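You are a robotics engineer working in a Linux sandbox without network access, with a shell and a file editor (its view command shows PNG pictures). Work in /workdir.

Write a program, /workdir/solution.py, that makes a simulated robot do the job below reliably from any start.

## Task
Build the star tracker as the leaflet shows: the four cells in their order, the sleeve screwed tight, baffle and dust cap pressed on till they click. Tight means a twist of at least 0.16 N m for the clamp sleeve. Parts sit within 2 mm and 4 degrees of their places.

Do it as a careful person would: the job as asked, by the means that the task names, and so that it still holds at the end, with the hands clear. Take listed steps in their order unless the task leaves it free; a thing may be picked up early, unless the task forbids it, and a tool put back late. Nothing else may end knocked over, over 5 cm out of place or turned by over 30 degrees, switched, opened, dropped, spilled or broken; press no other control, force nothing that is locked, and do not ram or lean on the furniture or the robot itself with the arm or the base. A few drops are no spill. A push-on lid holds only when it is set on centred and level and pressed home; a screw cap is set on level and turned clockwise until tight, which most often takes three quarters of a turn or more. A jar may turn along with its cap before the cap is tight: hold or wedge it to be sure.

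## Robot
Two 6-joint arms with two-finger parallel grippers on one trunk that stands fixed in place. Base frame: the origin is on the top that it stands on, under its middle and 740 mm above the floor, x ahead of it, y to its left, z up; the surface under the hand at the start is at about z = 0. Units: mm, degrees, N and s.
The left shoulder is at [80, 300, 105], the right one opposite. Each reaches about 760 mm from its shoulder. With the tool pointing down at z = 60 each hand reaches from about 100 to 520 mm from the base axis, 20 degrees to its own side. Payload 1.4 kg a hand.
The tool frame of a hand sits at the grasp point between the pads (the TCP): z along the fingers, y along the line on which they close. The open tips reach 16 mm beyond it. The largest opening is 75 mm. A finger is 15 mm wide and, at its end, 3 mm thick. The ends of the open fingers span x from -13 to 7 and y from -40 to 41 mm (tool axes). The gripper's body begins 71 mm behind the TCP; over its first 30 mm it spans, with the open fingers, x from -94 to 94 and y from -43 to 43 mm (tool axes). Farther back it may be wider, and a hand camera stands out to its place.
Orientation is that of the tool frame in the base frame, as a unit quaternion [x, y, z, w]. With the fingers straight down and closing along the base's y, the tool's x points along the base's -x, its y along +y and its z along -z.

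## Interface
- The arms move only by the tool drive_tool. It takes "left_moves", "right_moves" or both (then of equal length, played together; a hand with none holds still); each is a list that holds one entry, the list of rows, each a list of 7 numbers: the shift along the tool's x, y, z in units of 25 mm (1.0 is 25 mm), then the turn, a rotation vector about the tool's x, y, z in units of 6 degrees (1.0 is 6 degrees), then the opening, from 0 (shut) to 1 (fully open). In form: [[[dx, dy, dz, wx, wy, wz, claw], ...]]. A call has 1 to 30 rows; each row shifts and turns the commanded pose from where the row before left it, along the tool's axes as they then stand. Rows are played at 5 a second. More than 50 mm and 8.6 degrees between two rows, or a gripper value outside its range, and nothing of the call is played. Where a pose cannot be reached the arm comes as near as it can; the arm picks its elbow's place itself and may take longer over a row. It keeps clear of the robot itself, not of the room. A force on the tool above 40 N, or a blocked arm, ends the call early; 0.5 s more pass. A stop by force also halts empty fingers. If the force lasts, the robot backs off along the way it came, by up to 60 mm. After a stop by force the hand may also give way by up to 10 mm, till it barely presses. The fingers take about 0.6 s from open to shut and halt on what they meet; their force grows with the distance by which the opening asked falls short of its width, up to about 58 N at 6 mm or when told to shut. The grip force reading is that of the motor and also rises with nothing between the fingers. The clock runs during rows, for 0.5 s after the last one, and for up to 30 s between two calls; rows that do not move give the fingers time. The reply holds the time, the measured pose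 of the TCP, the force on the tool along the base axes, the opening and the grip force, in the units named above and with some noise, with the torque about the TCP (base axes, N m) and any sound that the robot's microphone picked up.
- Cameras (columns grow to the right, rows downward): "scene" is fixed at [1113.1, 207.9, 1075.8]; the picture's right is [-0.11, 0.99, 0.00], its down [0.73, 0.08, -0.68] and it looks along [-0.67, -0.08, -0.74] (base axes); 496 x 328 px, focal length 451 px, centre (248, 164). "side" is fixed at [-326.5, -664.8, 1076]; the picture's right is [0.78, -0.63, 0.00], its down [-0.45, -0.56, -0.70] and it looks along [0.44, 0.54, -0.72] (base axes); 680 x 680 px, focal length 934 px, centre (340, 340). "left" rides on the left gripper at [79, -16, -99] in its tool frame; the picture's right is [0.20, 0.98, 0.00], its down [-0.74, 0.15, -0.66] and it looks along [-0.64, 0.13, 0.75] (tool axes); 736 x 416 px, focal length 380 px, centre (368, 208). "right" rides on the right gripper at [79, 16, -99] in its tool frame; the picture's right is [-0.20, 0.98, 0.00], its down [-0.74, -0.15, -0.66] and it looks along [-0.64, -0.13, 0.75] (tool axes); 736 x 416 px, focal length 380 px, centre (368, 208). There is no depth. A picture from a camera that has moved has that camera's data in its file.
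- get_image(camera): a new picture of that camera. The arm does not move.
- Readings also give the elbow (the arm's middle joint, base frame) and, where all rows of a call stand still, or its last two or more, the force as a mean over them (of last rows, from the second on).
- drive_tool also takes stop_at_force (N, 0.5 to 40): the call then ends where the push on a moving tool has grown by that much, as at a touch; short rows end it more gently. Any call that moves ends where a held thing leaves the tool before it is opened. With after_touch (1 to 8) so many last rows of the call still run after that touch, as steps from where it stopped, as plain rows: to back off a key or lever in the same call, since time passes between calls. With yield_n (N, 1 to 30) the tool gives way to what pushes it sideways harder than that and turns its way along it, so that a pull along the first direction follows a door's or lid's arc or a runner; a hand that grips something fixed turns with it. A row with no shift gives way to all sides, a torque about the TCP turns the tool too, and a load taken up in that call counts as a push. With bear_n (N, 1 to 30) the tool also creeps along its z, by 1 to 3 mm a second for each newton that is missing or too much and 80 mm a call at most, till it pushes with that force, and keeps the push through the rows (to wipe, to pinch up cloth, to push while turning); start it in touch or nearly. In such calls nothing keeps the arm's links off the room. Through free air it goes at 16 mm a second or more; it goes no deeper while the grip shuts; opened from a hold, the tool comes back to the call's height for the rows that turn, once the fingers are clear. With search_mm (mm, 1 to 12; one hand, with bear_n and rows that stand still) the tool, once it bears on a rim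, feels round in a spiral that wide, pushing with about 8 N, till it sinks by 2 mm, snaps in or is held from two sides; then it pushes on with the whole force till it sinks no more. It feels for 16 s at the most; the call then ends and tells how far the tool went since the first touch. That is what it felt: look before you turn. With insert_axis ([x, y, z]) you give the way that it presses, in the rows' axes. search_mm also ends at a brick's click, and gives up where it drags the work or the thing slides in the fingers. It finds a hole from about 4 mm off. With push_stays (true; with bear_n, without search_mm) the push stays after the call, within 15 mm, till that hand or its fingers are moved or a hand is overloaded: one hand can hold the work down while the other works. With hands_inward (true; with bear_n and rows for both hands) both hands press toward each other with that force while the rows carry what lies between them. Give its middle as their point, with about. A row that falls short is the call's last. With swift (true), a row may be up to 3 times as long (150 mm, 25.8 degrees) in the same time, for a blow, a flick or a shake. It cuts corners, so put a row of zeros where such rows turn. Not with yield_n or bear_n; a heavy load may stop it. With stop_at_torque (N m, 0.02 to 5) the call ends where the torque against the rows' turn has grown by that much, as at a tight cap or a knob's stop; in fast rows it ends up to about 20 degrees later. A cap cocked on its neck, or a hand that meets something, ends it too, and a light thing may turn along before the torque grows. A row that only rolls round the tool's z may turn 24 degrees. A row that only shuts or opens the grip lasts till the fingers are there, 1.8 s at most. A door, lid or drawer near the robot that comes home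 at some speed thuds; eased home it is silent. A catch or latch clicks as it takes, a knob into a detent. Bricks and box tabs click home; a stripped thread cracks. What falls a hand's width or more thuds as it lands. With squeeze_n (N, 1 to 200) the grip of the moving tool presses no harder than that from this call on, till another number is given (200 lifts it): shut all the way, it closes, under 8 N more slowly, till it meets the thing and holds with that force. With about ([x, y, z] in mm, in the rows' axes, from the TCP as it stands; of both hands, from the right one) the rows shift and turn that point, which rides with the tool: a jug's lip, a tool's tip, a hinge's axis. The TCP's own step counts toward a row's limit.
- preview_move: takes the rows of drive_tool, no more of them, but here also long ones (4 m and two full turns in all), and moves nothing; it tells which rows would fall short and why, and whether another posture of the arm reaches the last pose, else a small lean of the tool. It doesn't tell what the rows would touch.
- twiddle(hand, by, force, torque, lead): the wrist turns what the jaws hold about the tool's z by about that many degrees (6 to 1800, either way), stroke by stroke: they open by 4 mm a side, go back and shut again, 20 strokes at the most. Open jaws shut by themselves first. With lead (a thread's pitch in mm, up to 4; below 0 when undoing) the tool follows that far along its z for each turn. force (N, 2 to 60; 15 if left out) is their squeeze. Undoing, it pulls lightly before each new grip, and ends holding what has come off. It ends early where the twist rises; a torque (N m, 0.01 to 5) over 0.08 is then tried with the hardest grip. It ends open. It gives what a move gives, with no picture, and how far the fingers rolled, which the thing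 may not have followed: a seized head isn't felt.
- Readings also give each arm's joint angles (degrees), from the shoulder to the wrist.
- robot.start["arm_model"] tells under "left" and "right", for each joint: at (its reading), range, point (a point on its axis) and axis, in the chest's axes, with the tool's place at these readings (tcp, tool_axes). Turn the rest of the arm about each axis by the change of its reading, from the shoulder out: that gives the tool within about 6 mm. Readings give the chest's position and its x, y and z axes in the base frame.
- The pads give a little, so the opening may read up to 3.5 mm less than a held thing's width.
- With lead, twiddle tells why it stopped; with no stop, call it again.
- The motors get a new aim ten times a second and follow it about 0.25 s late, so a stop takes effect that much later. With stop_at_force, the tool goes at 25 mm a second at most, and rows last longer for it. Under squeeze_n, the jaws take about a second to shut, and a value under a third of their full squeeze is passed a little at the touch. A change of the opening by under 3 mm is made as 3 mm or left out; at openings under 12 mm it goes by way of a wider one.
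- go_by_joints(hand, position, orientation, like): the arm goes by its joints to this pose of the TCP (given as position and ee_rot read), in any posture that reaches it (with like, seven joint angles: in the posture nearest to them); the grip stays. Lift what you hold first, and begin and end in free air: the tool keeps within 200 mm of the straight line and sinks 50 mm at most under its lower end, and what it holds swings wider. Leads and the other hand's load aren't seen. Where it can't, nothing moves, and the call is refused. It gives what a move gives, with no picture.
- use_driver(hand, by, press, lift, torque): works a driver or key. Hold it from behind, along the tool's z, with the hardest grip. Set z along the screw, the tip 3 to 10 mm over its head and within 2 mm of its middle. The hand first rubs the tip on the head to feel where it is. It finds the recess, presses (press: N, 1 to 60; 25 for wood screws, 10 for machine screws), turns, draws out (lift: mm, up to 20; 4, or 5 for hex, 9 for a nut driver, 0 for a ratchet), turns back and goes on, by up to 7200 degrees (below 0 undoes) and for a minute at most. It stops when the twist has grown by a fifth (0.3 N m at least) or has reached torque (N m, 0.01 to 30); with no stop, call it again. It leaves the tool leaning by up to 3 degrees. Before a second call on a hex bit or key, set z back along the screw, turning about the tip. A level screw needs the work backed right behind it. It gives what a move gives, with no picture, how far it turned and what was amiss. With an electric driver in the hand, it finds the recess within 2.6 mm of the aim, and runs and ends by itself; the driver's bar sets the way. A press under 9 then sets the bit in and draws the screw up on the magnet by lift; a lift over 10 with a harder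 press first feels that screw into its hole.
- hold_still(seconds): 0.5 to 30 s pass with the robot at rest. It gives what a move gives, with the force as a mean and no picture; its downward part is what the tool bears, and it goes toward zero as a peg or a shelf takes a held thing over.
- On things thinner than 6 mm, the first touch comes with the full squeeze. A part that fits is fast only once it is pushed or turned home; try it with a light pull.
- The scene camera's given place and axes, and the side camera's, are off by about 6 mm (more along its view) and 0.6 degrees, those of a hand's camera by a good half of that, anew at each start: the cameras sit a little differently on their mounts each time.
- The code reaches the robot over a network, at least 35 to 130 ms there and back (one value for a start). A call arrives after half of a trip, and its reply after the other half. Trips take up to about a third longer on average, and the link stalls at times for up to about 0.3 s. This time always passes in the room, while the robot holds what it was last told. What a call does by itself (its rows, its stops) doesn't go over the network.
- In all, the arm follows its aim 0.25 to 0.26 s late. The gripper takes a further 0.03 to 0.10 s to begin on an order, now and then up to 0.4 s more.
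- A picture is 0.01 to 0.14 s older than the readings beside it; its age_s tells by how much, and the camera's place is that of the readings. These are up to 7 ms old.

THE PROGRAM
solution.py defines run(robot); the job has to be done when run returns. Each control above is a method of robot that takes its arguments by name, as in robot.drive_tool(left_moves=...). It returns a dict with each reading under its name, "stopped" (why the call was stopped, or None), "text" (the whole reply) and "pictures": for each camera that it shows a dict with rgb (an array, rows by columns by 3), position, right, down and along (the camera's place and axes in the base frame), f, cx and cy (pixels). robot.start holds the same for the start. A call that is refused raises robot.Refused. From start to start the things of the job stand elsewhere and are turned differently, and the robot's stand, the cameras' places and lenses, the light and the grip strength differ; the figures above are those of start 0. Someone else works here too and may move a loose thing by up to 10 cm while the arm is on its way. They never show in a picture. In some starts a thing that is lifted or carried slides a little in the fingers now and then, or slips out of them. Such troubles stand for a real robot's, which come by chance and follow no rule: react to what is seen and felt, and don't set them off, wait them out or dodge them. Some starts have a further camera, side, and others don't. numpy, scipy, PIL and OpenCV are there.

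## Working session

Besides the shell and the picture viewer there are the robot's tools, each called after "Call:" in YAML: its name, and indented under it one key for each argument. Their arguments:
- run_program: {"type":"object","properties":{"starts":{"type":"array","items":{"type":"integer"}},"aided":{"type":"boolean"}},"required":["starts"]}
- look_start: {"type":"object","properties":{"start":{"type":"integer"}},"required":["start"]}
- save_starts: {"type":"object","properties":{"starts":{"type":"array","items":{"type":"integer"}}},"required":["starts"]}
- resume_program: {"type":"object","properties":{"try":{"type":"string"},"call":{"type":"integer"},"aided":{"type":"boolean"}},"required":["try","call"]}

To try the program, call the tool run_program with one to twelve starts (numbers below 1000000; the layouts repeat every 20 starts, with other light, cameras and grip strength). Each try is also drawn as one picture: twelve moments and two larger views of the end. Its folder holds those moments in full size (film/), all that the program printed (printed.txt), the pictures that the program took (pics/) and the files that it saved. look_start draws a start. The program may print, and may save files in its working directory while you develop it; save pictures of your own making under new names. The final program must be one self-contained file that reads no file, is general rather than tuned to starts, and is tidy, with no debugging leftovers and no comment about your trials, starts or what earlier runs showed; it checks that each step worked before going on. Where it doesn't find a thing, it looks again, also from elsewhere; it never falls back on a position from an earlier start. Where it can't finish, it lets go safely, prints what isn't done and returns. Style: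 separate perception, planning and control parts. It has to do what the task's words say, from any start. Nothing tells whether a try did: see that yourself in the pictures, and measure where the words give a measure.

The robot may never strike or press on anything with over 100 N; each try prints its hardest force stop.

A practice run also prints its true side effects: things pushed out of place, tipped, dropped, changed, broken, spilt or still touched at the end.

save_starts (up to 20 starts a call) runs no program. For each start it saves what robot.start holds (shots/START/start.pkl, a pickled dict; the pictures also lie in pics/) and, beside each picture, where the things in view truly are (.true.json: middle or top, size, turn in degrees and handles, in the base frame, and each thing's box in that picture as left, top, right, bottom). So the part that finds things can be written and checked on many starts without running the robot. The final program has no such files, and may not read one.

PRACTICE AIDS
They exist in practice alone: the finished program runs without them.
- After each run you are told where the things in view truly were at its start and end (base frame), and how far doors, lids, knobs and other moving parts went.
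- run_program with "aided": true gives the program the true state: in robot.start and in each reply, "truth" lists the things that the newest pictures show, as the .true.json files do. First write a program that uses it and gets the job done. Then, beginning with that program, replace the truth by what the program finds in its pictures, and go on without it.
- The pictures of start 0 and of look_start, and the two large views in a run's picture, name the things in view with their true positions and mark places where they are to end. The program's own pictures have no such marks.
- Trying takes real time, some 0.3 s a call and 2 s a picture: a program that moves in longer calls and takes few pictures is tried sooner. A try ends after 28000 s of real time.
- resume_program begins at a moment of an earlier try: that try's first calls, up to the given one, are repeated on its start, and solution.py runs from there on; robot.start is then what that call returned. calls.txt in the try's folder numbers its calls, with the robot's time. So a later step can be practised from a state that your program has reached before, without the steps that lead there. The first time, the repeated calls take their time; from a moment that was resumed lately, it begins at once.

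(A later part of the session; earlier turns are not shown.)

```bash
cd /workdir; cat dev/build.py dev/harness.py dev/rp.py
```

```text
import sys,glob,re
final='final' in sys.argv;out=[]
for f in sorted(glob.glob('/workdir/src/p*.py')):
    ls=[l for l in open(f).read().split('\n') if not l.endswith('# build: drop') and not(final and l.endswith('# debug'))]
    out.append('\n'.join(ls).strip('\n'))
s='\n\n\n'.join(out)+'\n';s=re.sub(r'\n{4,}','\n\n\n',s)
if not final: s+='\n\nimport sys;sys.path.insert(0,"/workdir/dev")\nimport harness\nrun=harness.wrap(run,globals())\n'
open('/workdir/solution.py','w').write(s);compile(s,'s','exec');print(len(s.split('\n')),'lines')
import sys,pickle,traceback,time,numpy as np,cv2,copy
np.set_printoptions(suppress=True,linewidth=200,precision=1)
class Log:
    def __init__(s,robot): s._r=robot;s.start=robot.start;s.Refused=robot.Refused;s.log=[('start',{},robot.start)];s.npic=0;s.b=None;s.prev={}
    def __getattr__(s,n):
        f=getattr(s._r,n)
        def g(**k):
            r=f(**k);c=dict(r,tag=str(len(s.log)))
            if n=='get_image':
                print(f'  pic {s.npic} call {len(s.log)} {k["camera"]}');s.npic+=1
                b=s.b;sc=b.scene
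                c['state']=dict(white={a:h.white for a,h in b.calibration.hands.items()},x=b.calibration.state.copy(),P=b.calibration.covariance.copy(),mount={a:h.mount for a,h in b.calibration.hands.items()},loose={p.name:v.pose for p,v in sc.loose.items()},held={a:(p.name,g) for a,(p,g) in sc.held.items()},built=[p.name for p in sc.built],fallen=[p.name for p in sc.fallen],taken=sc.taken_as,jig=sc.jig and sc.jig.pose,leaflet=sc.leaflet)
                cur={t['name']:t for t in r.get('truth') or []}
                for nm,t in cur.items():
                    v=(tuple(t['centre']),t['tilt'])
                    if nm in s.prev and s.prev[nm]!=v: print('     TRUE',nm,t['centre'],'tilt',t['tilt'],'z',t['foot_top_z'])
                    s.prev[nm]=v
            if r.get('heard'):print('  HEARD',r['heard'],'call',len(s.log))
            s.log.append((n,k,c));return r
        return g
def wrap(run,G):
    def go(robot):
        out=sys.stdout;sys.stdout=open('out.txt','w',buffering=1);R=Log(robot);B=G['Builder'];init=B.__init__;t0=time.process_time()
        def new(s,r): init(s,r);R.b=s
        B.__init__=new
        try: run(R)
        except Exception: traceback.print_exc(file=sys.stdout);print('EXC',traceback.format_exc()[-300:],file=out)
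        finally:
            print('END',R.b.link.readings['t'],'calls',len(R.log),'pics',R.npic,'cpu',round(time.process_time()-t0));pickle.dump(R.log,open('log.pkl','wb'))
            txt=open('out.txt').read().split('\n');print(*[l[:90] for l in txt if l.startswith(('TROUBLE','Stopped','END'))][-6:],sep='\n',file=out)
    return go
import sys,glob,pickle,time;sys.path[:0]=['/workdir/dev','/workdir/src']
from common import qof,gam,draw,PAL,KIN,M0,mont
from p6_task import *
np.set_printoptions(suppress=True,linewidth=200,precision=1)
BY={p.name:p for p in PARTS}
def load(run):
    d=glob.glob(f'/workdir/runs/{run}*')[0];log=pickle.load(open(d+'/log.pkl','rb'));out=[];last=None
    for i,(n,k,r) in enumerate(log):
        if 'left_position' in r:last=r
        if n=='get_image':
            s=k['camera'];out.append(dict(pic=r['pictures'][s],side=s,read=last,truth={t['name']:t for t in r.get('truth') or []},state=r['state'],i=i,q=qof(last,s),gap=last[s+'_finger_gap']))
    return out
def restore(p):
    st=p['state'];H={s:Hand(M0[s]) for s in M0}
    for s in H:H[s].mount=st['mount'][s];H[s].white=st.get('white',{}).get(s,np.array([180.,172,166]))
    cal=Calibration(KIN,H);cal.state=st['x'].copy();cal.covariance=st['P'].copy();sc=Scene(cal);S=lambda T:Sighting(cal,p['side'],p['q'],T)
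    sc.loose={BY[n]:S(T) for n,T in st['loose'].items()};sc.held={a:(BY[n],g) for a,(n,g) in st['held'].items()};sc.built=[BY[n] for n in st['built']];sc.fallen={BY[n] for n in st['fallen']};sc.taken_as=st['taken'];sc.leaflet=st['leaflet']
    sc.jig=None if st['jig'] is None else S(st['jig']);return sc,Glance(cal,p['side'],p['pic'],p['q'],p['gap'])
def things(sc,g):
    th=[(p.shape,s.pose) for p,s in sc.loose.items()]+([(sc.stack(),sc.jig.pose)] if sc.jig else [])+[(p.shape,g.tool@G) for a,(p,G) in sc.held.items() if a==g.side]
    return [t for t in th if g.view.shows(apply(t[1],t[0].middle),t[0].span)]
def show(run,idx,z=1,crop=None,cols=2,redo=True):
    P=load(run);ims=[]
    for i in idx:
        sc,g=restore(P[i]);print('pic',i)
        if redo:sc.take_in(g)
        im=draw(g.view,things(sc,g),z)
        ims.append(im if crop is None else im[crop[2]*z:crop[3]*z,crop[0]*z:crop[1]*z])
    mont(ims,cols,labels=list(idx))
if __name__=='__main__':
    a=sys.argv;show(a[1],eval(a[2]),int(a[3]) if len(a)>3 else 1,eval(a[4]) if len(a)>4 else None,int(a[5]) if len(a)>5 else 2)
```

```bash
cd /workdir; grep -n -A45 "== clamp sleeve 0" runs/024_start41/out.txt | cut -c1-200 | head -90; echo ------; grep -n -A40 "== clamp sleeve 0" runs/024_start52/out.txt | cut -c1-200 | head -70
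```

```text
163:== clamp sleeve 0 185.2
164-fetch clamp sleeve (np.float64(13.721836921293734), 'left', np.int64(61))
165-   angle -49 75.0 [-28.8   8.1 126.2   3.4   5.7  -4.3]
166-route left 3.0 1 411 393
167-  pic 40 call 134 left
168-  pic 41 call 136 left
169-  pic 42 call 145 left
170-     TRUE clamp sleeve [427.0, 115.0, 62.0] tilt 88 z [31.0, 93.0]
171-   held [n201 sight0.80 e0.86 c0.99 s2.4]
172-route left 3.0 2 363 335
173-  pic 43 call 147 left
174-     TRUE clamp sleeve [282.0, -78.0, 175.0] tilt 1 z [135.0, 215.0]
175-   held [n207 sight0.81 e0.81 c1.00 s2.4]
176-   jig [n184 sight0.87 e0.52 c0.88 s2.5]
177-   miss 123.5 [ 2.6  2.7 13.7] 1.7 grip [ -48.4   -0.3   34.8 -162.1    3.1  -75.3]
178-  pic 44 call 150 left
179-     TRUE clamp sleeve [280.0, -80.0, 162.0] tilt 1 z [122.0, 201.0]
180-   held [n199 sight0.80 e0.79 c0.97 s3.3]
181-   jig [n207 sight0.87 e0.34 c0.88 s1.7]
182-TROUBLE the jig is not seen
183-== clamp sleeve 1 214.4
184-  pic 45 call 152 left
185-     TRUE clamp sleeve [280.0, -80.0, 177.0] tilt 1 z [138.0, 217.0]
186-   held [n197 sight0.80 e0.81 c1.00 s4.8]
187-   slid? [n202 sight0.80 e0.67 c1.00 s0.9]
188-   jig [n235 sight0.88 e0.37 c0.87 s1.8]
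189-  pic 46 call 154 left
190-     TRUE clamp sleeve [278.0, -79.0, 182.0] tilt 1 z [142.0, 221.0]
191-   held [n201 sight0.81 e0.78 c1.00 s0.4]
192-   jig [n241 sight0.88 e0.33 c0.88 s2.4]
193-TROUBLE the jig is not seen
194-== clamp sleeve 2 216.1
195-  pic 47 call 155 left
196-   held [n199 sight0.81 e0.78 c1.00 s0.4]
197-   jig [n232 sight0.88 e0.30 c0.88 s2.2]
198-  pic 48 call 157 left
199-     TRUE clamp sleeve [280.0, -77.0, 171.0] tilt 1 z [131.0, 211.0]
200-   held [n195 sight0.80 e0.78 c1.00 s1.8]
201-   jig [n227 sight0.88 e0.48 c0.87 s1.5]
202-TROUBLE the jig is not seen
203-== clamp sleeve 3 219.0
204-  pic 49 call 159 left
205-     TRUE clamp sleeve [280.0, -77.0, 178.0] tilt 1 z [138.0, 218.0]
206-   held [n195 sight0.80 e0.75 c1.00 s0.3]
207-   jig [n229 sight0.88 e0.47 c0.84 s2.1]
208-  pic 50 call 161 left
------
187:== clamp sleeve 0 213.9
188-fetch clamp sleeve (np.float64(7.584266723022065), 'left', np.int64(44))
189-   angle 70 75.0 [-16.8  10.5 121.7  44.  -23.2 -93.5]
190-  pic 45 call 159 left
191-     TRUE clamp sleeve [401.0, 200.0, 28.0] tilt 90 z [-11.0, 68.0]
192-   lost clamp sleeve None
193-   found clamp sleeve [357.8 200.8  26.9  -1.4  90.4   1.3] [n156 sight0.64 e0.91 c0.99 s1.7]
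194-TROUBLE the clamp sleeve has moved
195-== clamp sleeve 1 220.3
196-fetch clamp sleeve (np.float64(inf), 'left', np.int64(0))
197-   relay (np.float64(28.754499129930206), 'left', np.int64(48)) [259.8 134.2  27.8  90.7  52.4 -90.7]
198-   angle 98 75.0 [-14.9  21.3 100.8  48.9  -0.9 -14.6]
199-route left 3.4 1 182 169
200-  pic 46 call 161 left
201-  pic 47 call 163 left
202-  pic 48 call 170 left
203-     TRUE clamp sleeve [400.0, 201.0, 66.0] tilt 91 z [25.0, 106.0]
204-   held [n162 sight0.76 e0.94 c1.00 s0.9]
205-  pic 49 call 172 left
206-     TRUE clamp sleeve [244.0, 101.0, 70.0] tilt 90 z [30.0, 109.0]
207-   held [n161 sight0.76 e0.89 c1.00 s0.9]
208-   jig None
209-  pic 50 call 177 left
210-     TRUE clamp sleeve [238.0, 103.0, 28.0] tilt 90 z [-10.0, 66.0]
211-   jig [n132 sight0.22 e0.76 c0.94 s1.6]
212-fetch clamp sleeve (np.float64(8.37660654745674), 'left', np.int64(44))
213-   angle 70 75.0 [-64.3  16.9 113.9  60.1  13.3  55.5]
214-  pic 51 call 179 left
215-   jig None
216-  pic 52 call 181 left
217-   jig None
218-  pic 53 call 186 left
219-     TRUE clamp sleeve [239.0, 103.0, 72.0] tilt 90 z [33.0, 110.0]
220-   held [n195 sight0.82 e0.81 c1.00 s0.7]
221-   jig None
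222-route left 3.0 2 346 294
223-  pic 54 call 188 left
224-     TRUE clamp sleeve [278.0, -75.0, 170.0] tilt 2 z [129.0, 211.0]
225-   held [n196 sight0.83 e0.90 c1.00 s0.6]
226-   jig None
227-TROUBLE the jig is not seen
```

```bash
cd /workdir; grep -n -A150 "== clamp sleeve 0" runs/024_start42/out.txt | cut -c1-200 | head -230; echo ------; grep -n -A30 "== thick" runs/024_start44/out.txt | cut -c1-200 | head -70
```

```text
197:== clamp sleeve 0 232.7
198-fetch clamp sleeve (np.float64(13.780593108363174), 'right', np.int64(37))
199-   angle -56 75.0 [ 61.5  31.9  89.4  25.4 -14.4  26.4]
200-route right 3.0 1 579 552
201-  pic 53 call 165 right
202-  pic 54 call 167 right
203-  pic 55 call 173 right
204-     TRUE clamp sleeve [327.0, 113.0, 56.0] tilt 88 z [26.0, 86.0]
205-   held [n208 sight0.79 e0.90 c0.99 s1.3]
206-route right 3.0 1 388 354
207-  pic 56 call 175 right
208-     TRUE clamp sleeve [231.0, -31.0, 178.0] tilt 2 z [138.0, 219.0]
209-   held [n208 sight0.79 e0.84 c0.99 s1.3]
210-   jig [n157 sight0.81 e0.38 c0.86 s2.4]
211-TROUBLE the jig is not seen
212-== clamp sleeve 1 259.1
213-  pic 57 call 177 right
214-     TRUE clamp sleeve [231.0, -30.0, 190.0] tilt 1 z [150.0, 230.0]
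215-   held [n207 sight0.79 e0.83 c0.99 s1.3]
216-   jig [n153 sight0.80 e0.49 c0.88 s2.7]
217-  pic 58 call 179 right
218-     TRUE clamp sleeve [229.0, -30.0, 179.0] tilt 1 z [139.0, 219.0]
219-   held [n207 sight0.79 e0.85 c0.99 s1.3]
220-   jig [n175 sight0.81 e0.48 c0.89 s1.8]
221-   miss 123.5 [-1.7 -1.  14.8] 1.0 grip [-36.5   0.2  21.6 159.2  -0.3  83.9]
222-  pic 59 call 181 right
223-     TRUE clamp sleeve [231.0, -29.0, 164.0] tilt 1 z [124.0, 204.0]
224-   held [n208 sight0.79 e0.84 c0.99 s1.4]
225-   jig [n151 sight0.76 e0.50 c0.87 s1.5]
226-   miss 123.5 [0.4 0.4 0.4] 0.9 grip [-36.4   0.1  21.5 159.2  -0.2  84. ]
227-  pic 60 call 185 right
228-     TRUE clamp sleeve [232.0, -30.0, 146.0] tilt 1 z [106.0, 186.0]
229-   held [n184 sight0.77 e0.86 c0.97 s1.4]
230-   jig [n139 sight0.72 e0.33 c0.91 s0.8]
231-   miss 105.6 [-0.  -0.4  0.3] 0.7 grip [-36.4   0.   21.5 159.2  -0.2  84. ]
232-  pic 61 call 188 right
233-     TRUE clamp sleeve [232.0, -31.0, 133.0] tilt 1 z [92.0, 173.0]
234-   held [n183 sight0.77 e0.87 c0.98 s1.3]
235-   jig [n157 sight0.73 e0.30 c0.92 s1.6]
236-   miss 93.2 [-0.2 -0.1 -0.5] 1.1 grip [ -36.4   -0.    21.6 -159.2    0.2  -83.9]
237-  pic 62 call 191 right
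238-     TRUE thin lens cell [231.0, -30.0, 110.0] tilt 0 z [100.0, 120.0]
239-     TRUE clamp sleeve [232.0, -31.0, 119.0] tilt 1 z [79.0, 159.0]
240-   held [n182 sight0.77 e0.85 c0.97 s1.3]
241-   jig [n184 sight0.75 e0.30 c0.85 s1.7]
242-   miss 80.8 [-0.3 -1.5 -2.1] 0.8 grip [-36.4   0.   21.6 159.2  -0.2  84. ]
243-  pic 63 call 194 right
244-     TRUE thick lens cell [231.0, -30.0, 82.0] tilt 0 z [69.0, 94.0]
245-     TRUE aperture cell [231.0, -30.0, 97.0] tilt 0 z [89.0, 105.0]
246-     TRUE clamp sleeve [232.0, -31.0, 108.0] tilt 1 z [68.0, 148.0]
247-   held [n184 sight0.78 e0.84 c0.98 s1.3]
248-   jig [n184 sight0.72 e0.29 c0.84 s1.7]
249-   miss 68.4 [ 0.1 -0.4 -0. ] 1.0 grip [-36.4   0.   21.6 159.2  -0.2  83.9]
250-  pic 64 call 197 right
251-     TRUE clamp sleeve [231.0, -31.0, 96.0] tilt 2 z [56.0, 137.0]
252-   held [n181 sight0.77 e0.82 c0.99 s1.4]
253-   jig [n170 sight0.72 e0.32 c0.76 s1.9]
254-   miss 56.0 [-1.3 -0.9  0.2] 1.8 grip [ -36.4   -0.1   21.6 -159.3    0.1  -83.7]
255-   miss 56 [-1.3 -0.9  0.2] 1.8 grip [ -36.4   -0.1   21.6 -159.3    0.1  -83.7]
256-  pic 65 call 200 right
257-     TRUE clamp sleeve [230.0, -30.0, 95.0] tilt 0 z [56.0, 135.0]
258-   jig [n224 sight0.88 e0.66 c0.88 s3.4]
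259-   seated? [n240 sight1.00 e0.84 c0.99 s0.3] [n241 sight1.00 e0.85 c0.99 s0.4]
260-   sits clamp sleeve [-0.5  0.2  3.4] 0.2
261-best_of right 1.9535051286993643 [ 58.4   6.1 101.5  60.4  11.4 -43.3]
262-route right 0.2 2 353 313
263-  pic 66 call 202 right
264-   jig [n138 sight0.57 e0.49 c0.88 s2.1]
265-   seated? [n240 sight1.00 e0.74 c1.00 s0.2] [n240 sight1.00 e0.74 c1.00 s0.3]
266-  pic 67 call 204 right
267-   jig [n136 sight0.57 e0.49 c0.94 s1.0]
268-   seated? [n239 sight1.00 e0.79 c1.00 s0.4] [n238 sight1.00 e0.79 c1.00 s0.0]
269-stroke 0 [0.12, 0.12, 0.12, 0.13, 0.09, 0.07, 0.09, 0.17, 0.09]
270-stroke 1 [0.11, 0.1, 0.09, 0.13, 0.12, 0.1, 0.11, 0.09, 0.1]
271-stroke 2 [0.11, 0.13, 0.11, 0.14, 0.1, 0.14, 0.09, 0.13, 0.11]
272-stroke 3 [0.1, 0.11, 0.09, 0.1, 0.08, 0.14, 0.11, 0.09, 0.11]
273-stroke 4 [0.08, 0.11, 0.1, 0.12, 0.13, 0.07, 0.13, 0.13, 0.12]
274-stroke 5 [0.11, 0.1, 0.1, 0.1, 0.13, 0.09, 0.12, 0.13, 0.13]
275-stroke 6 [0.11, 0.13, 0.11, 0.14, 0.11, 0.12, 0.11, 0.1, 0.11]
276-stroke 7 [0.12, 0.14, 0.07, 0.09, 0.08, 0.08, 0.1, 0.08, 0.1]
277-stroke 8 [0.13, 0.09, 0.1, 0.13, 0.12, 0.1, 0.13, 0.08, 0.12]
278-stroke 9 [0.12, 0.11, 0.11, 0.07, 0.15, 0.09, 0.1, 0.08, 0.09]
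279-stroke 10 [0.13, 0.1, 0.12, 0.12, 0.14, 0.15, 0.11, 0.09, 0.09]
280-stroke 11 [0.11, 0.11, 0.1, 0.11, 0.12, 0.17, 0.27, 0.33, 0.31, 0.38, 0.4, 0.45]
281-  pic 68 call 374 right
282-     TRUE clamp sleeve [230.0, -30.0, 92.0] tilt 0 z [53.0, 132.0]
283-   jig [n112 sight0.44 e0.52 c0.80 s2.2]
284-   seated? [n238 sight0.99 e0.82 c1.00 s1.7] [n240 sight1.00 e0.81 c1.00 s0.4]
285-== light baffle 0 543.8
286-fetch light baffle (np.float64(1.9965090398950598), 'right', np.int64(28))
287-   angle 21 75.0 [ 82.  -19.5 140.   44.3  18.2 -50.3]
288-route right 3.0 1 298 292
289-  pic 69 call 376 right
290-   jig [n136 sight0.29 e0.84 c0.99 s2.2]
291-  pic 70 call 378 right
292-  pic 71 call 384 right
293-     TRUE light baffle [79.0, -97.0, 73.0] tilt 0 z [45.0, 101.0]
294-   held [n151 sight0.69 e0.65 c0.97 s0.6]
295-route right 3.0 1 287 265
296-  pic 72 call 386 right
297-     TRUE light baffle [226.0, -29.0, 183.0] tilt 1 z [154.0, 211.0]
298-   held [n153 sight0.69 e0.65 c0.99 s0.8]
299-   jig [n209 sight0.45 e0.61 c0.93 s2.3]
300-   miss 135.5 [-3.9  0.6 19.3] 0.8 grip [  6.3  -0.3  34.7 156.4 -66.2 -29.3]
301-  pic 73 call 389 right
302-     TRUE light baffle [231.0, -30.0, 163.0] tilt 1 z [134.0, 191.0]
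303-   held [n150 sight0.68 e0.59 c0.96 s1.1]
304-   jig [n174 sight0.42 e0.76 c0.97 s1.5]
305-   miss 135.5 [ 1.8 -0.8  0.2] 1.2 grip [  6.4  -0.4  33.8 157.  -66.6 -28.9]
306-  pic 74 call 392 right
307-     TRUE light baffle [230.0, -30.0, 163.0] tilt 1 z [135.0, 191.0]
308-   held [n152 sight0.68 e0.60 c0.98 s1.0]
309-   jig [n175 sight0.42 e0.73 c1.00 s0.8]
310-   miss 135.5 [ 0.1  0.4 -0.6] 0.4 grip [  6.3  -0.4  34.7 156.5 -66.3 -29.7]
311-  pic 75 call 394 right
312-     TRUE light baffle [230.0, -30.0, 158.0] tilt 0 z [130.0, 186.0]
313-   held [n152 sight0.68 e0.66 c0.98 s1.0]
314-   jig [n158 sight0.41 e0.84 c0.98 s0.7]
315-   miss 129 [0.  0.1 0.9] 0.3 grip [  6.3  -0.4  34.7 156.5 -66.3 -29.5]
316-   miss 129 [0.  0.1 0.9] 0.3 grip [  6.3  -0.4  34.7 156.5 -66.3 -29.5]
317-  pic 76 call 397 right
318-     TRUE light baffle [230.0, -30.0, 154.0] tilt 0 z [126.0, 182.0]
319-   jig [n106 sight0.29 e0.53 c0.93 s1.4]
320-   seated? [n218 sight1.00 e0.76 c0.96 s1.8] [n218 sight1.00 e0.74 c0.96 s0.8]
321-   sits light baffle [-0.5 -0.2  0.1] 0.5
322-best_of right 1.976381983520824 [58.4 -1.6 97.3 60.4  1.5  1.1]
323-  pic 77 call 399 right
324-   jig [n106 sight0.29 e0.53 c0.96 s0.6]
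325-   seated? [n208 sight1.00 e0.72 c0.96 s2.0] [n207 sight1.00 e0.71 c0.96 s0.2]
326-  pic 78 call 401 right
327-   jig [n128 sight0.34 e0.73 c0.92 s1.4]
328-   seated? [n220 sight1.00 e0.82 c0.96 s1.6] [n220 sight1.00 e0.82 c0.96 s0.0]
329-   push 8 [0.7, 0.1, 11.8] 56.6 0
330-   push 12 [1.3, -1.4, 13.7] 56.6 0
331-   push 16 [-0.3, -0.1, 18.3] 56.6 0
332-  HEARD snap call 408
333-   push 20 [0.1, -2.9, 19.7] 56.6 1
334-  pic 79 call 412 right
335-     TRUE light baffle [230.0, -30.0, 153.0] tilt 0 z [125.0, 181.0]
336-   jig [n99 sight0.27 e0.72 c0.94 s0.5]
337-   seated? [n217 sight1.00 e0.79 c0.97 s1.9] [n217 sight1.00 e0.78 c0.97 s0.1]
338-== dust cap 0 590.5
339-fetch dust cap (np.float64(1.1433125301806777), 'right', np.int64(11))
340-   angle 35 75.0 [78.7 28.4 94.8 19.1 -0.3  4.1]
341-route right 1.4 1 241 209
342-  pic 80 call 414 right
343-  pic 81 call 416 right
344-  pic 82 call 422 right
345-     TRUE dust cap [162.0, 181.0, 47.0] tilt 1 z [35.0, 59.0]
346-   held [n134 sight0.81 e0.53 c0.88 s0.7]
347-   slid? [n134 sight0.82 e0.54 c0.88 s1.7]
------
60:== thick lens cell 0 81.3
61-fetch thick lens cell (np.float64(13.660558410039773), 'right', np.int64(22))
62-   angle -21 75.0 [ -9.7  -1.  137.8  63.2   6.8  20.8]
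63-route right 5.7 1 227 220
64-  pic 17 call 51 right
65-   jig [n179 sight0.41 e0.73 c0.96 s2.7]
66-  pic 18 call 53 right
67-   jig [n103 sight0.24 e0.86 c0.96 s1.7]
68-STOP stopped in row 5 (right hand): the held thing left the tool; the commanded pose is now the measured one []
69-TROUBLE stopped in row 5 (right hand): the held thing left the tool; the commanded pose is now the measured one
70:== thick lens cell 1 95.8
71-best_of left 4.894176674494378 [-76.8  41.   58.6  56.1  -5.1  13.2]
72-route left 2.4 1 677 664
73-  pic 19 call 61 left
74-     TRUE thick lens cell [178.0, -284.0, 13.0] tilt 0 z [0.0, 25.0]
75-   jig [n229 sight0.55 e0.63 c0.91 s5.0]
76-   found thick lens cell [ 179.5 -285.6   42.6    0.1 -179.7    0.5] [n86 sight1.00 e0.95 c0.87 s3.2]
77-fetch thick lens cell (np.float64(inf), 'left', np.int64(0))
78-   relay (np.float64(inf), 'left', np.int64(0)) False
79-TROUBLE no way to take the thick lens cell
80:== thick lens cell 2 104.5
81-fetch thick lens cell (np.float64(inf), 'left', np.int64(0))
82-   relay (np.float64(inf), 'left', np.int64(0)) False
83-TROUBLE no way to take the thick lens cell
84:== thick lens cell 3 104.5
85-fetch thick lens cell (np.float64(inf), 'left', np.int64(0))
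86-   relay (np.float64(inf), 'left', np.int64(0)) False
87-TROUBLE no way to take the thick lens cell
88:== thick lens cell 4 104.5
89-fetch thick lens cell (np.float64(inf), 'left', np.int64(0))
90-   relay (np.float64(inf), 'left', np.int64(0)) False
91-TROUBLE no way to take the thick lens cell
92:== thick lens cell 5 104.5
93-fetch thick lens cell (np.float64(inf), 'left', np.int64(0))
94-   relay (np.float64(inf), 'left', np.int64(0)) False
95-TROUBLE no way to take the thick lens cell
96:== thick lens cell 6 104.5
97-fetch thick lens cell (np.float64(inf), 'left', np.int64(0))
98-   relay (np.float64(inf), 'left', np.int64(0)) False
99-TROUBLE no way to take the thick lens cell
100:== thick lens cell 7 104.5
101-fetch thick lens cell (np.float64(inf), 'left', np.int64(0))
102-   relay (np.float64(inf), 'left', np.int64(0)) False
103-TROUBLE no way to take the thick lens cell
104-Stopped: no way to take the thick lens cell. Not fitted: thick lens cell, aperture cell, thin lens cell, clamp sleeve, light baffle, dust cap.
105-route left 3.0 1 665 661
106-END 117.0 calls 63 pics 20 cpu 22
```

```bash
cd /workdir/dev; export OMP_NUM_THREADS=1 OPENBLAS_NUM_THREADS=1; python3 rp.py 024_start41 "[43,44]" 2 "(0,736,0,416)" 1; cp v/a.png v/a1.png; python3 rp.py 024_start52 "[54,49]" 1 ; cp v/a.png v/a2.png
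```

```text
pic 43
   held [n207 sight0.81 e0.82 c1.00 s2.4]
   jig [n184 sight0.87 e0.51 c0.88 s2.5]
pic 44
   held [n199 sight0.80 e0.77 c0.97 s3.3]
   jig [n206 sight0.87 e0.34 c0.87 s1.7]
pic 54
   held [n196 sight0.83 e0.90 c1.00 s0.6]
   jig None
pic 49
   held [n161 sight0.76 e0.89 c1.00 s0.9]
   jig None
```

View /workdir/dev/v/a1.png

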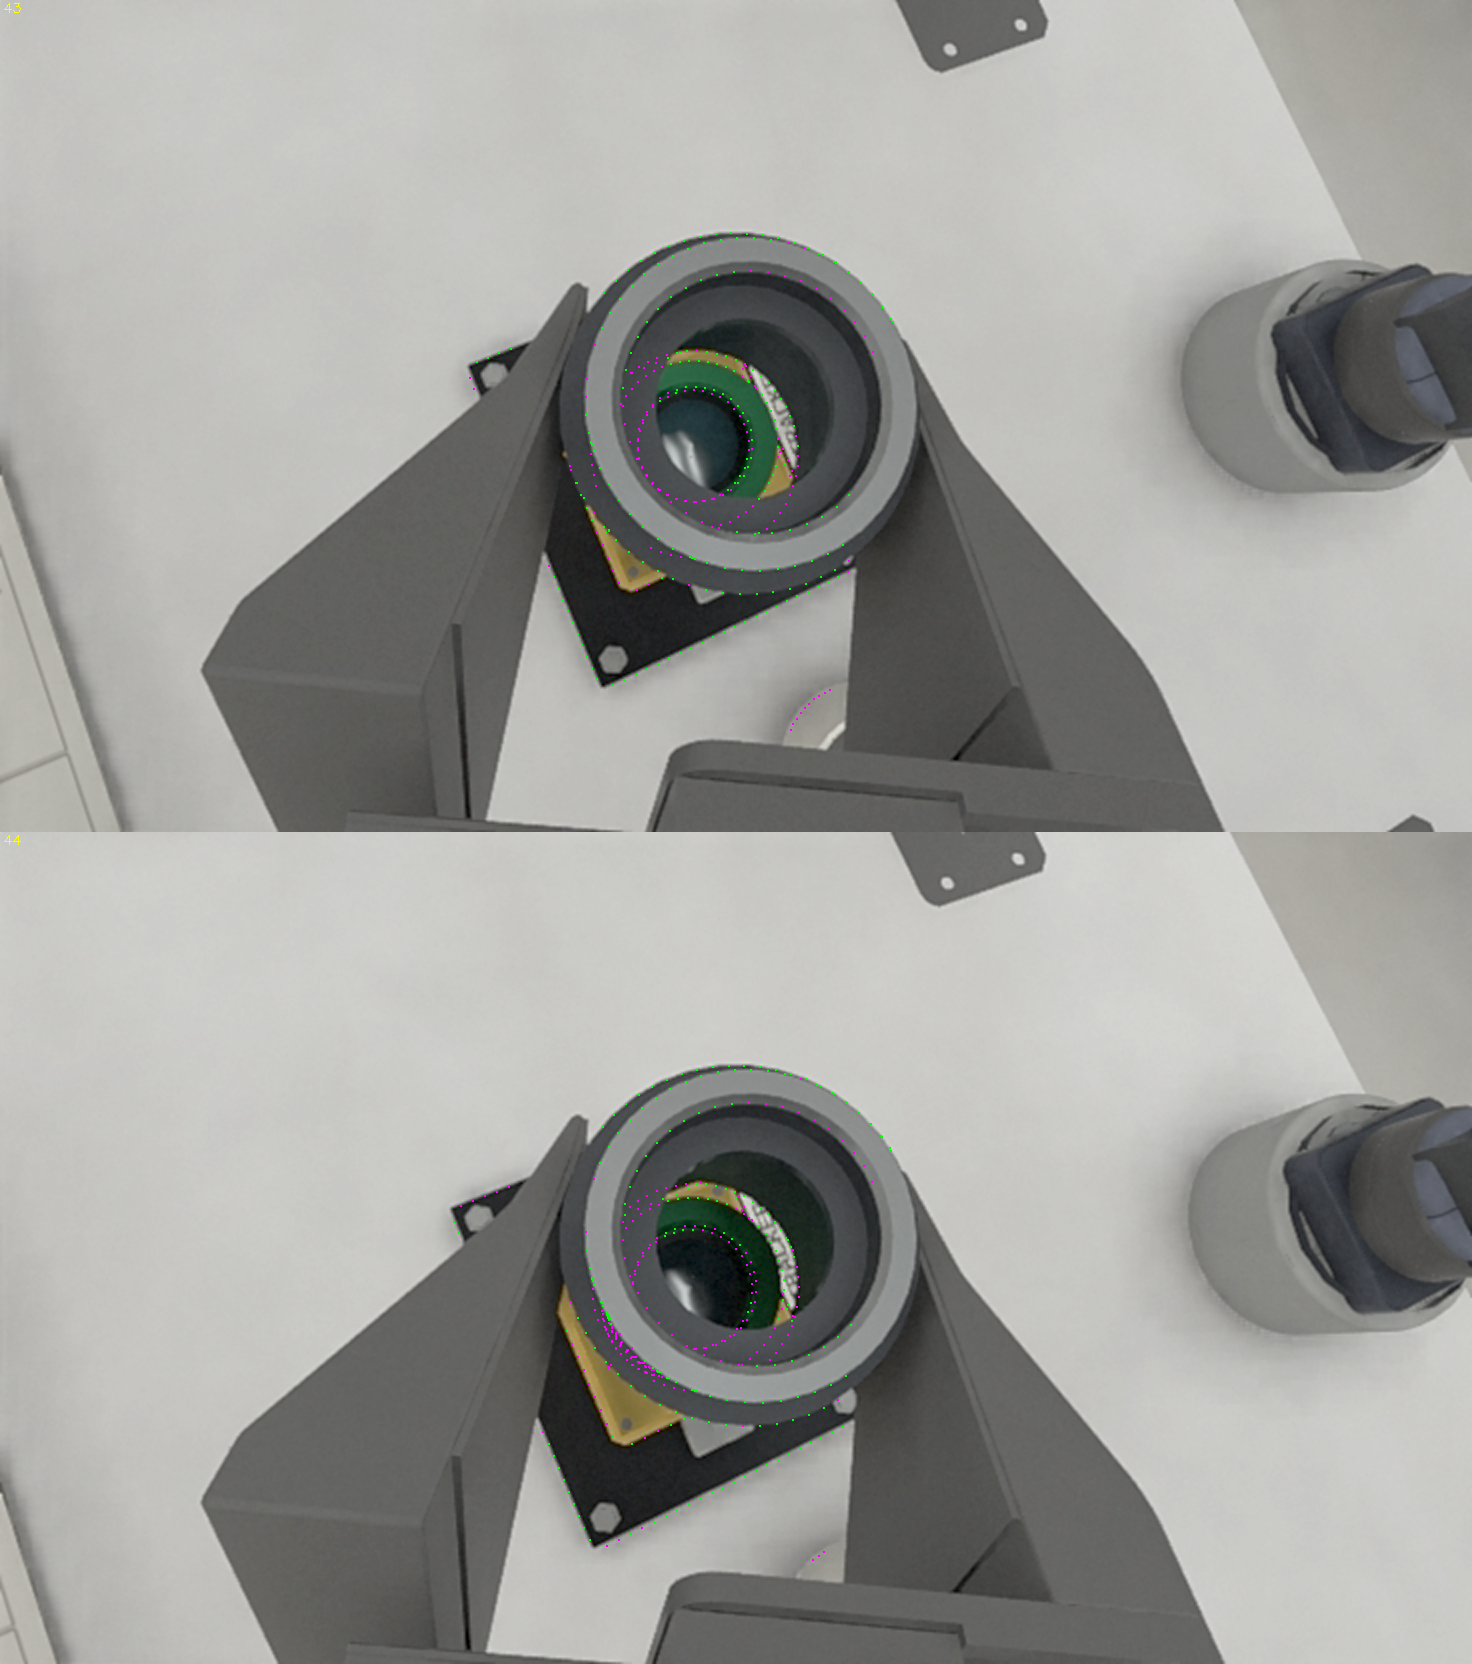

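View /workdir/dev/v/a2.png

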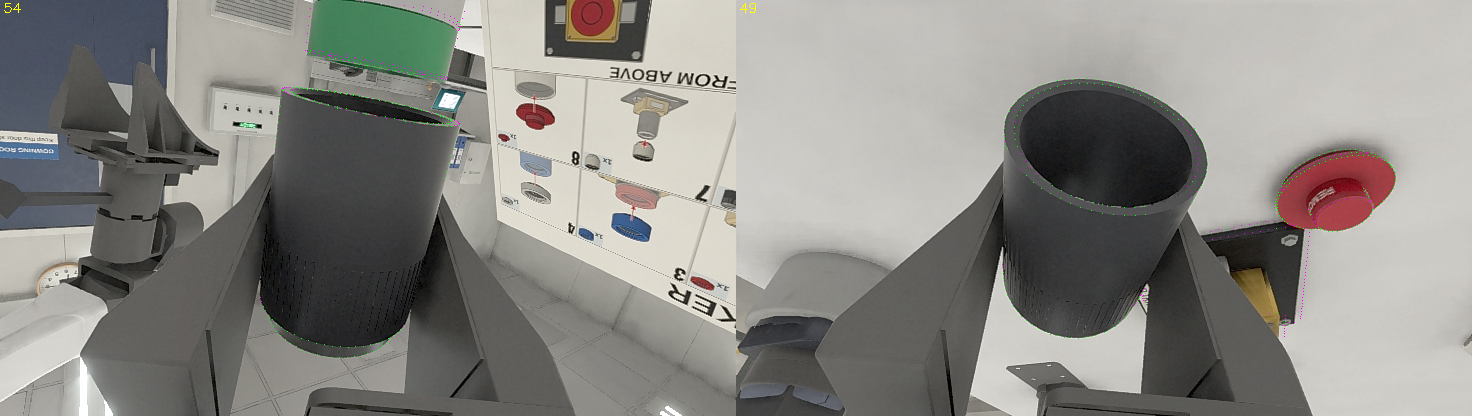

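```bash
cd /workdir/dev; export OMP_NUM_THREADS=1 OPENBLAS_NUM_THREADS=1; sed -n '338,380p' ../runs/024_start42/out.txt | cut -c1-170; python3 rp.py 024_start42 "[81,82,83,79]" 2 "(200,560,60,360)" 2; cp v/a.png v/a1.png; python3 rp.py 024_start44 "[17,18,19]" 1 ; cp v/a.png v/a2.png; sed -n '50,64p' ../runs/024_start44/calls.txt | cut -c1-250
```

```text
== dust cap 0 590.5
fetch dust cap (np.float64(1.1433125301806777), 'right', np.int64(11))
   angle 35 75.0 [78.7 28.4 94.8 19.1 -0.3  4.1]
route right 1.4 1 241 209
  pic 80 call 414 right
  pic 81 call 416 right
  pic 82 call 422 right
     TRUE dust cap [162.0, 181.0, 47.0] tilt 1 z [35.0, 59.0]
   held [n134 sight0.81 e0.53 c0.88 s0.7]
   slid? [n134 sight0.82 e0.54 c0.88 s1.7]
route right 2.9 1 252 235
  pic 83 call 424 right
     TRUE dust cap [226.0, -30.0, 222.0] tilt 1 z [209.0, 234.0]
   held [n133 sight0.81 e0.58 c0.91 s0.6]
   jig None
TROUBLE the jig is not seen
== dust cap 1 607.5
  pic 84 call 425 right
     TRUE dust cap [226.0, -31.0, 222.0] tilt 1 z [209.0, 234.0]
   held [n133 sight0.81 e0.56 c0.91 s0.6]
   jig None
  pic 85 call 427 right
     TRUE dust cap [228.0, -29.0, 214.0] tilt 0 z [203.0, 226.0]
   held [n134 sight0.82 e0.51 c0.92 s0.6]
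   slid? [n134 sight0.82 e0.51 c0.92 s0.7]
   jig None
TROUBLE the jig is not seen
== dust cap 2 610.5
  pic 86 call 429 right
     TRUE dust cap [229.0, -27.0, 217.0] tilt 0 z [206.0, 229.0]
   held [n134 sight0.82 e0.51 c0.92 s0.6]
   slid? [n135 sight0.82 e0.53 c0.92 s1.8]
   jig None
route right 3.0 1 105 87
  pic 87 call 431 right
     TRUE dust cap [227.0, -28.0, 218.0] tilt 1 z [206.0, 230.0]
   held [n134 sight0.81 e0.43 c0.82 s0.6]
   slid? [n134 sight0.82 e0.42 c0.82 s1.6]
   jig None
TROUBLE the dust cap is not seen in the hand
== dust cap 3 613.0
  pic 88 call 432 right
   held [n134 sight0.82 e0.44 c0.83 s0.6]
pic 81
pic 82
   held [n134 sight0.81 e0.53 c0.88 s0.7]
   slid? [n134 sight0.82 e0.54 c0.88 s1.7]
pic 83
   held [n133 sight0.81 e0.58 c0.91 s0.6]
   jig None
pic 79
   jig [n99 sight0.27 e0.73 c0.94 s0.4]
   seated? [n217 sight1.00 e0.78 c0.97 s1.9] [n217 sight1.00 e0.78 c0.97 s0.1]
pic 17
   jig [n179 sight0.41 e0.73 c0.96 s2.7]
pic 18
   jig [n103 sight0.24 e0.86 c0.96 s1.8]
pic 19
   jig [n229 sight0.55 e0.63 c0.91 s5.0]
   found thick lens cell [ 179.5 -285.6   42.6    0.1 -179.7    0.5] [n86 sight1.00 e0.95 c0.87 s3.2]
50 85.2 s drive_tool
51 85.3 s get_image
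52 87.0 s drive_tool
53 87.1 s get_image
54 89.1 s drive_tool
55 90.9 s drive_tool
56 91.9 s drive_tool
57 93.9 s drive_tool
58 95.8 s drive_tool
59 97.8 s drive_tool
60 104.5 s drive_tool
61 104.6 s get_image
62 117.0 s drive_tool
```

View /workdir/dev/v/a1.png

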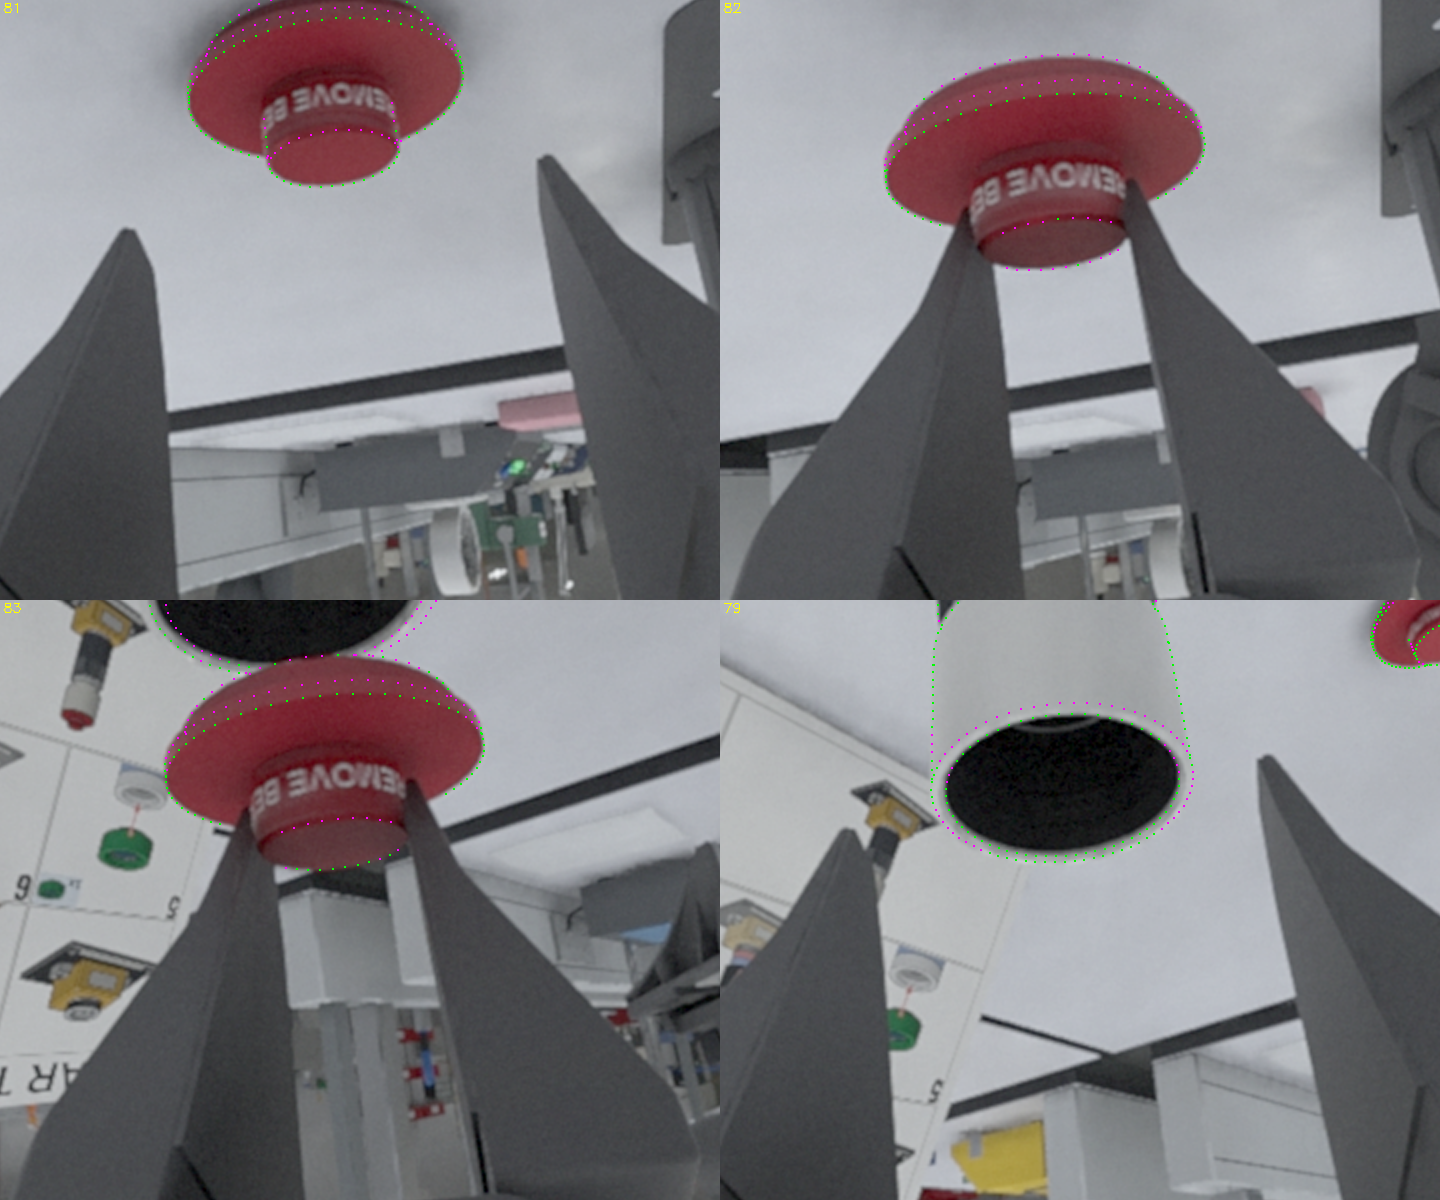

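View /workdir/dev/v/a2.png

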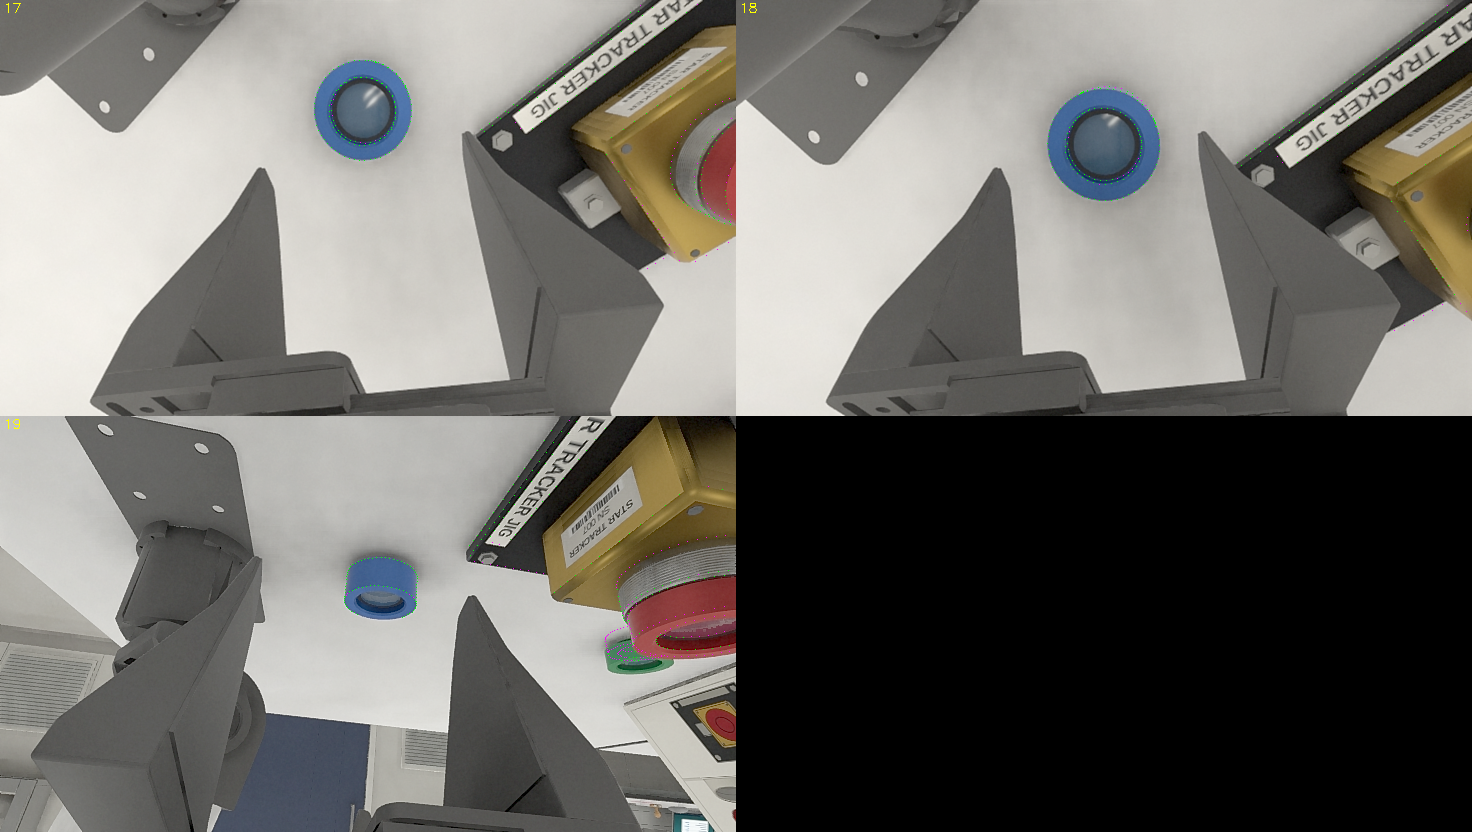

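```bash
cd /workdir/dev; cat common.py | head -60; cat mont.py; ls ../runs
```

```text
import sys,pickle,time,glob;sys.path[:0]=['/workdir/dev','/workdir/src']
from p2_view import *
from mont import pics,mont
np.set_printoptions(suppress=True,linewidth=190,precision=2)
u,_,vt=np.linalg.svd(np.array([[.2032,-.7388,-.6425],[.9791,.1541,.1324],[.0012,-.656,.7547]]))
M0={'left':pose(u@vt,(79.0,-16.3,-99.35))};M0['right']=np.diag([1,-1,1,1.])@M0['left']@np.diag([-1,1,1,1.])
ST=pickle.load(open('/workdir/shots/8/start.pkl','rb'))
KIN={s:Kinematics(ST['arm_model'][s],np.array([0,0,105.])) for s in M0}
def qof(r,side):
    kin=KIN[side];T=pose(Rotation.from_quat(r[side+'_ee_rot']).as_matrix(),r[side+'_position']);sg=1 if side=='left' else -1
    q=(np.array(r[side+'_joint angles'])[[0,1,3,4,5,6]]-[0,0,0,0,90,0])*[-sg,1,1,1,sg,-sg]
    w=1/np.array([.1,.1,.1,.12,.12,.12]);e=offset(T,kin.forward(q))
    return q+np.linalg.lstsq(np.vstack([kin.jacobian(q)*w[:,None],np.eye(6)/.07]),np.r_[e*w,np.zeros(6)],rcond=None)[0]
def gam(im): return (255*(im/255.)**0.6).astype(np.uint8)
def draw(v,things,z=1,im=None,crop=None):
    im=cv2.resize(gam(v.rgb),None,fx=z,fy=z,interpolation=cv2.INTER_CUBIC) if im is None else im
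    for k,(sh,T) in enumerate(things):
        P,N,_=v.usable_outline(sh,T,things[:k]+things[k+1:])
        if len(P)==0:continue
        g=v.nearest_edges(P,N,2,things)
        for u,e in zip(v.project(P),g):
            x,y=((u+.5)*z-.5).round().astype(int);im[y:y+1+(z>1),x:x+1+(z>1)]=(0,255,0) if abs(e)<.9 else (255,0,255)
    return im
PAL=np.zeros((128,3),np.uint8);PAL[[RED,GREEN,BLUE,GOLD,BLACK,MID,WHITE]]=[(255,0,0),(0,200,0),(0,80,255),(230,190,0),(50,50,50),(130,130,130),(220,220,220)]
SURVEY=[f'020_start{s}' for s in range(20,30)]+[f'021_start{s}' for s in range(30,40)]
def seeds(v,kind,z,thick,gap):
    depth=cv2.distanceTransform((v.kinds&kind>0).astype(np.uint8),cv2.DIST_L2,3)[::3,::3];ys,xs=np.nonzero(depth>1.5);px=np.c_[xs,ys]*3.;r=v.rays(px)
    d=(z-v.camera[2,3])/np.minimum(r[:,2],-1e-3);P=v.camera[:3,3]+d[:,None]*r;w=depth[ys,xs]*d/v.focal
    w*=(P[:,0]>20)&(P[:,0]<520)&(np.abs(P[:,1])<580)&(d<620);out=[]
    while len(w) and w.max()>thick: i=w.argmax();out.append(P[i]);w=w*(norm(r-r[i],axis=1)*d[i]>gap)
    return out
def hands(P):
    H={}
    for side in M0:
        H[side]=h=Hand(M0[side])
        for p in [p for p in P if p['cam']==side and p['read'][side+'_finger_gap']>73][:4]: h.calibrate(p,75)
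    return H
def mkview(p,H,C=None,doubt=None):
    s=p['cam'];v=View(p,C,doubt);Tt=C@inv(H[s].mount);v.hide([apply(Tt,x) for x in H[s].solids(p['read'][s+'_finger_gap'])]);return v
HT={'filter cell':17,'thick lens cell':25,'aperture cell':16,'thin lens cell':20,'light baffle':56,'dust cap':23.5,'clamp sleeve':79}
def lying(c,hd): R=turn(2,hd)@turn(1,90);return pose(R,np.array([c[0],c[1],28.])-R[:,2]*39.5)
def truth_poses(tr):
    o={}
    for t in tr:
        if t['name']=='clamp sleeve':o[t['name']]=[lying(t['centre'],a) for a in range(0,360,15)]
        elif t['name'] in HT:o[t['name']]=[pose(p=t['centre'][:2]+[0])]
    return o
import sys,pickle,numpy as np,cv2
from PIL import Image
def pics(run):
    log=pickle.load(open(f'/workdir/runs/{run}/log.pkl','rb'));out=[];last=None
    for i,(n,k,r) in enumerate(log):
        if 'left_position' in r:last=r
        if n=='get_image':
            for c,p in r['pictures'].items(): out.append(dict(p,cam=c,read=last,truth=r.get('truth'),tag=r.get('tag'),i=i))
    return out
def mont(ims,cols,scale=1,fn='/workdir/dev/v/a.png',labels=None):
    h=int(max(i.shape[0] for i in ims)*scale);w=int(max(i.shape[1] for i in ims)*scale)
    o=np.zeros((h*((len(ims)+cols-1)//cols),w*cols,3),np.uint8)
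    for i,im in enumerate(ims):
        im=cv2.resize(im,None,fx=scale,fy=scale,interpolation=cv2.INTER_AREA if scale<1 else cv2.INTER_CUBIC)[:h,:w].copy()
        if labels: cv2.putText(im,str(labels[i]),(3,12),0,0.45,(255,255,0),1)
        o[i//cols*h:i//cols*h+im.shape[0],i%cols*w:i%cols*w+im.shape[1]]=im
    Image.fromarray(o).save(fn)
if __name__=='__main__':
    import glob
    run=glob.glob(f'/workdir/runs/{sys.argv[1]}*')[0].split('/')[-1]
    P=pics(run);idx=eval(sys.argv[2]) if sys.argv[2]!='all' else range(len(P));idx=[i for i in idx if i<len(P)]
    mont([P[i]['rgb'] for i in idx],int(sys.argv[3]),float(sys.argv[4]),labels=[f"{i} {P[i]['tag']}" for i in idx])
002_start8
003_start8
004_start8
005_start8
006_start8
007_start8
008_start8
009_start8
010_start8
011_start8
012_start8
013_start8
014_start8
015_start8
016_start8
017_start8
018_start8
019_start28
019_start48
020_start20
020_start21
020_start22
020_start23
020_start24
020_start25
020_start26
020_start27
020_start28
020_start29
021_start30
021_start31
021_start32
021_start33
021_start34
021_start35
021_start36
021_start37
021_start38
021_start39
022_start38
023_start41
024_start41
024_start42
024_start44
024_start52
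```

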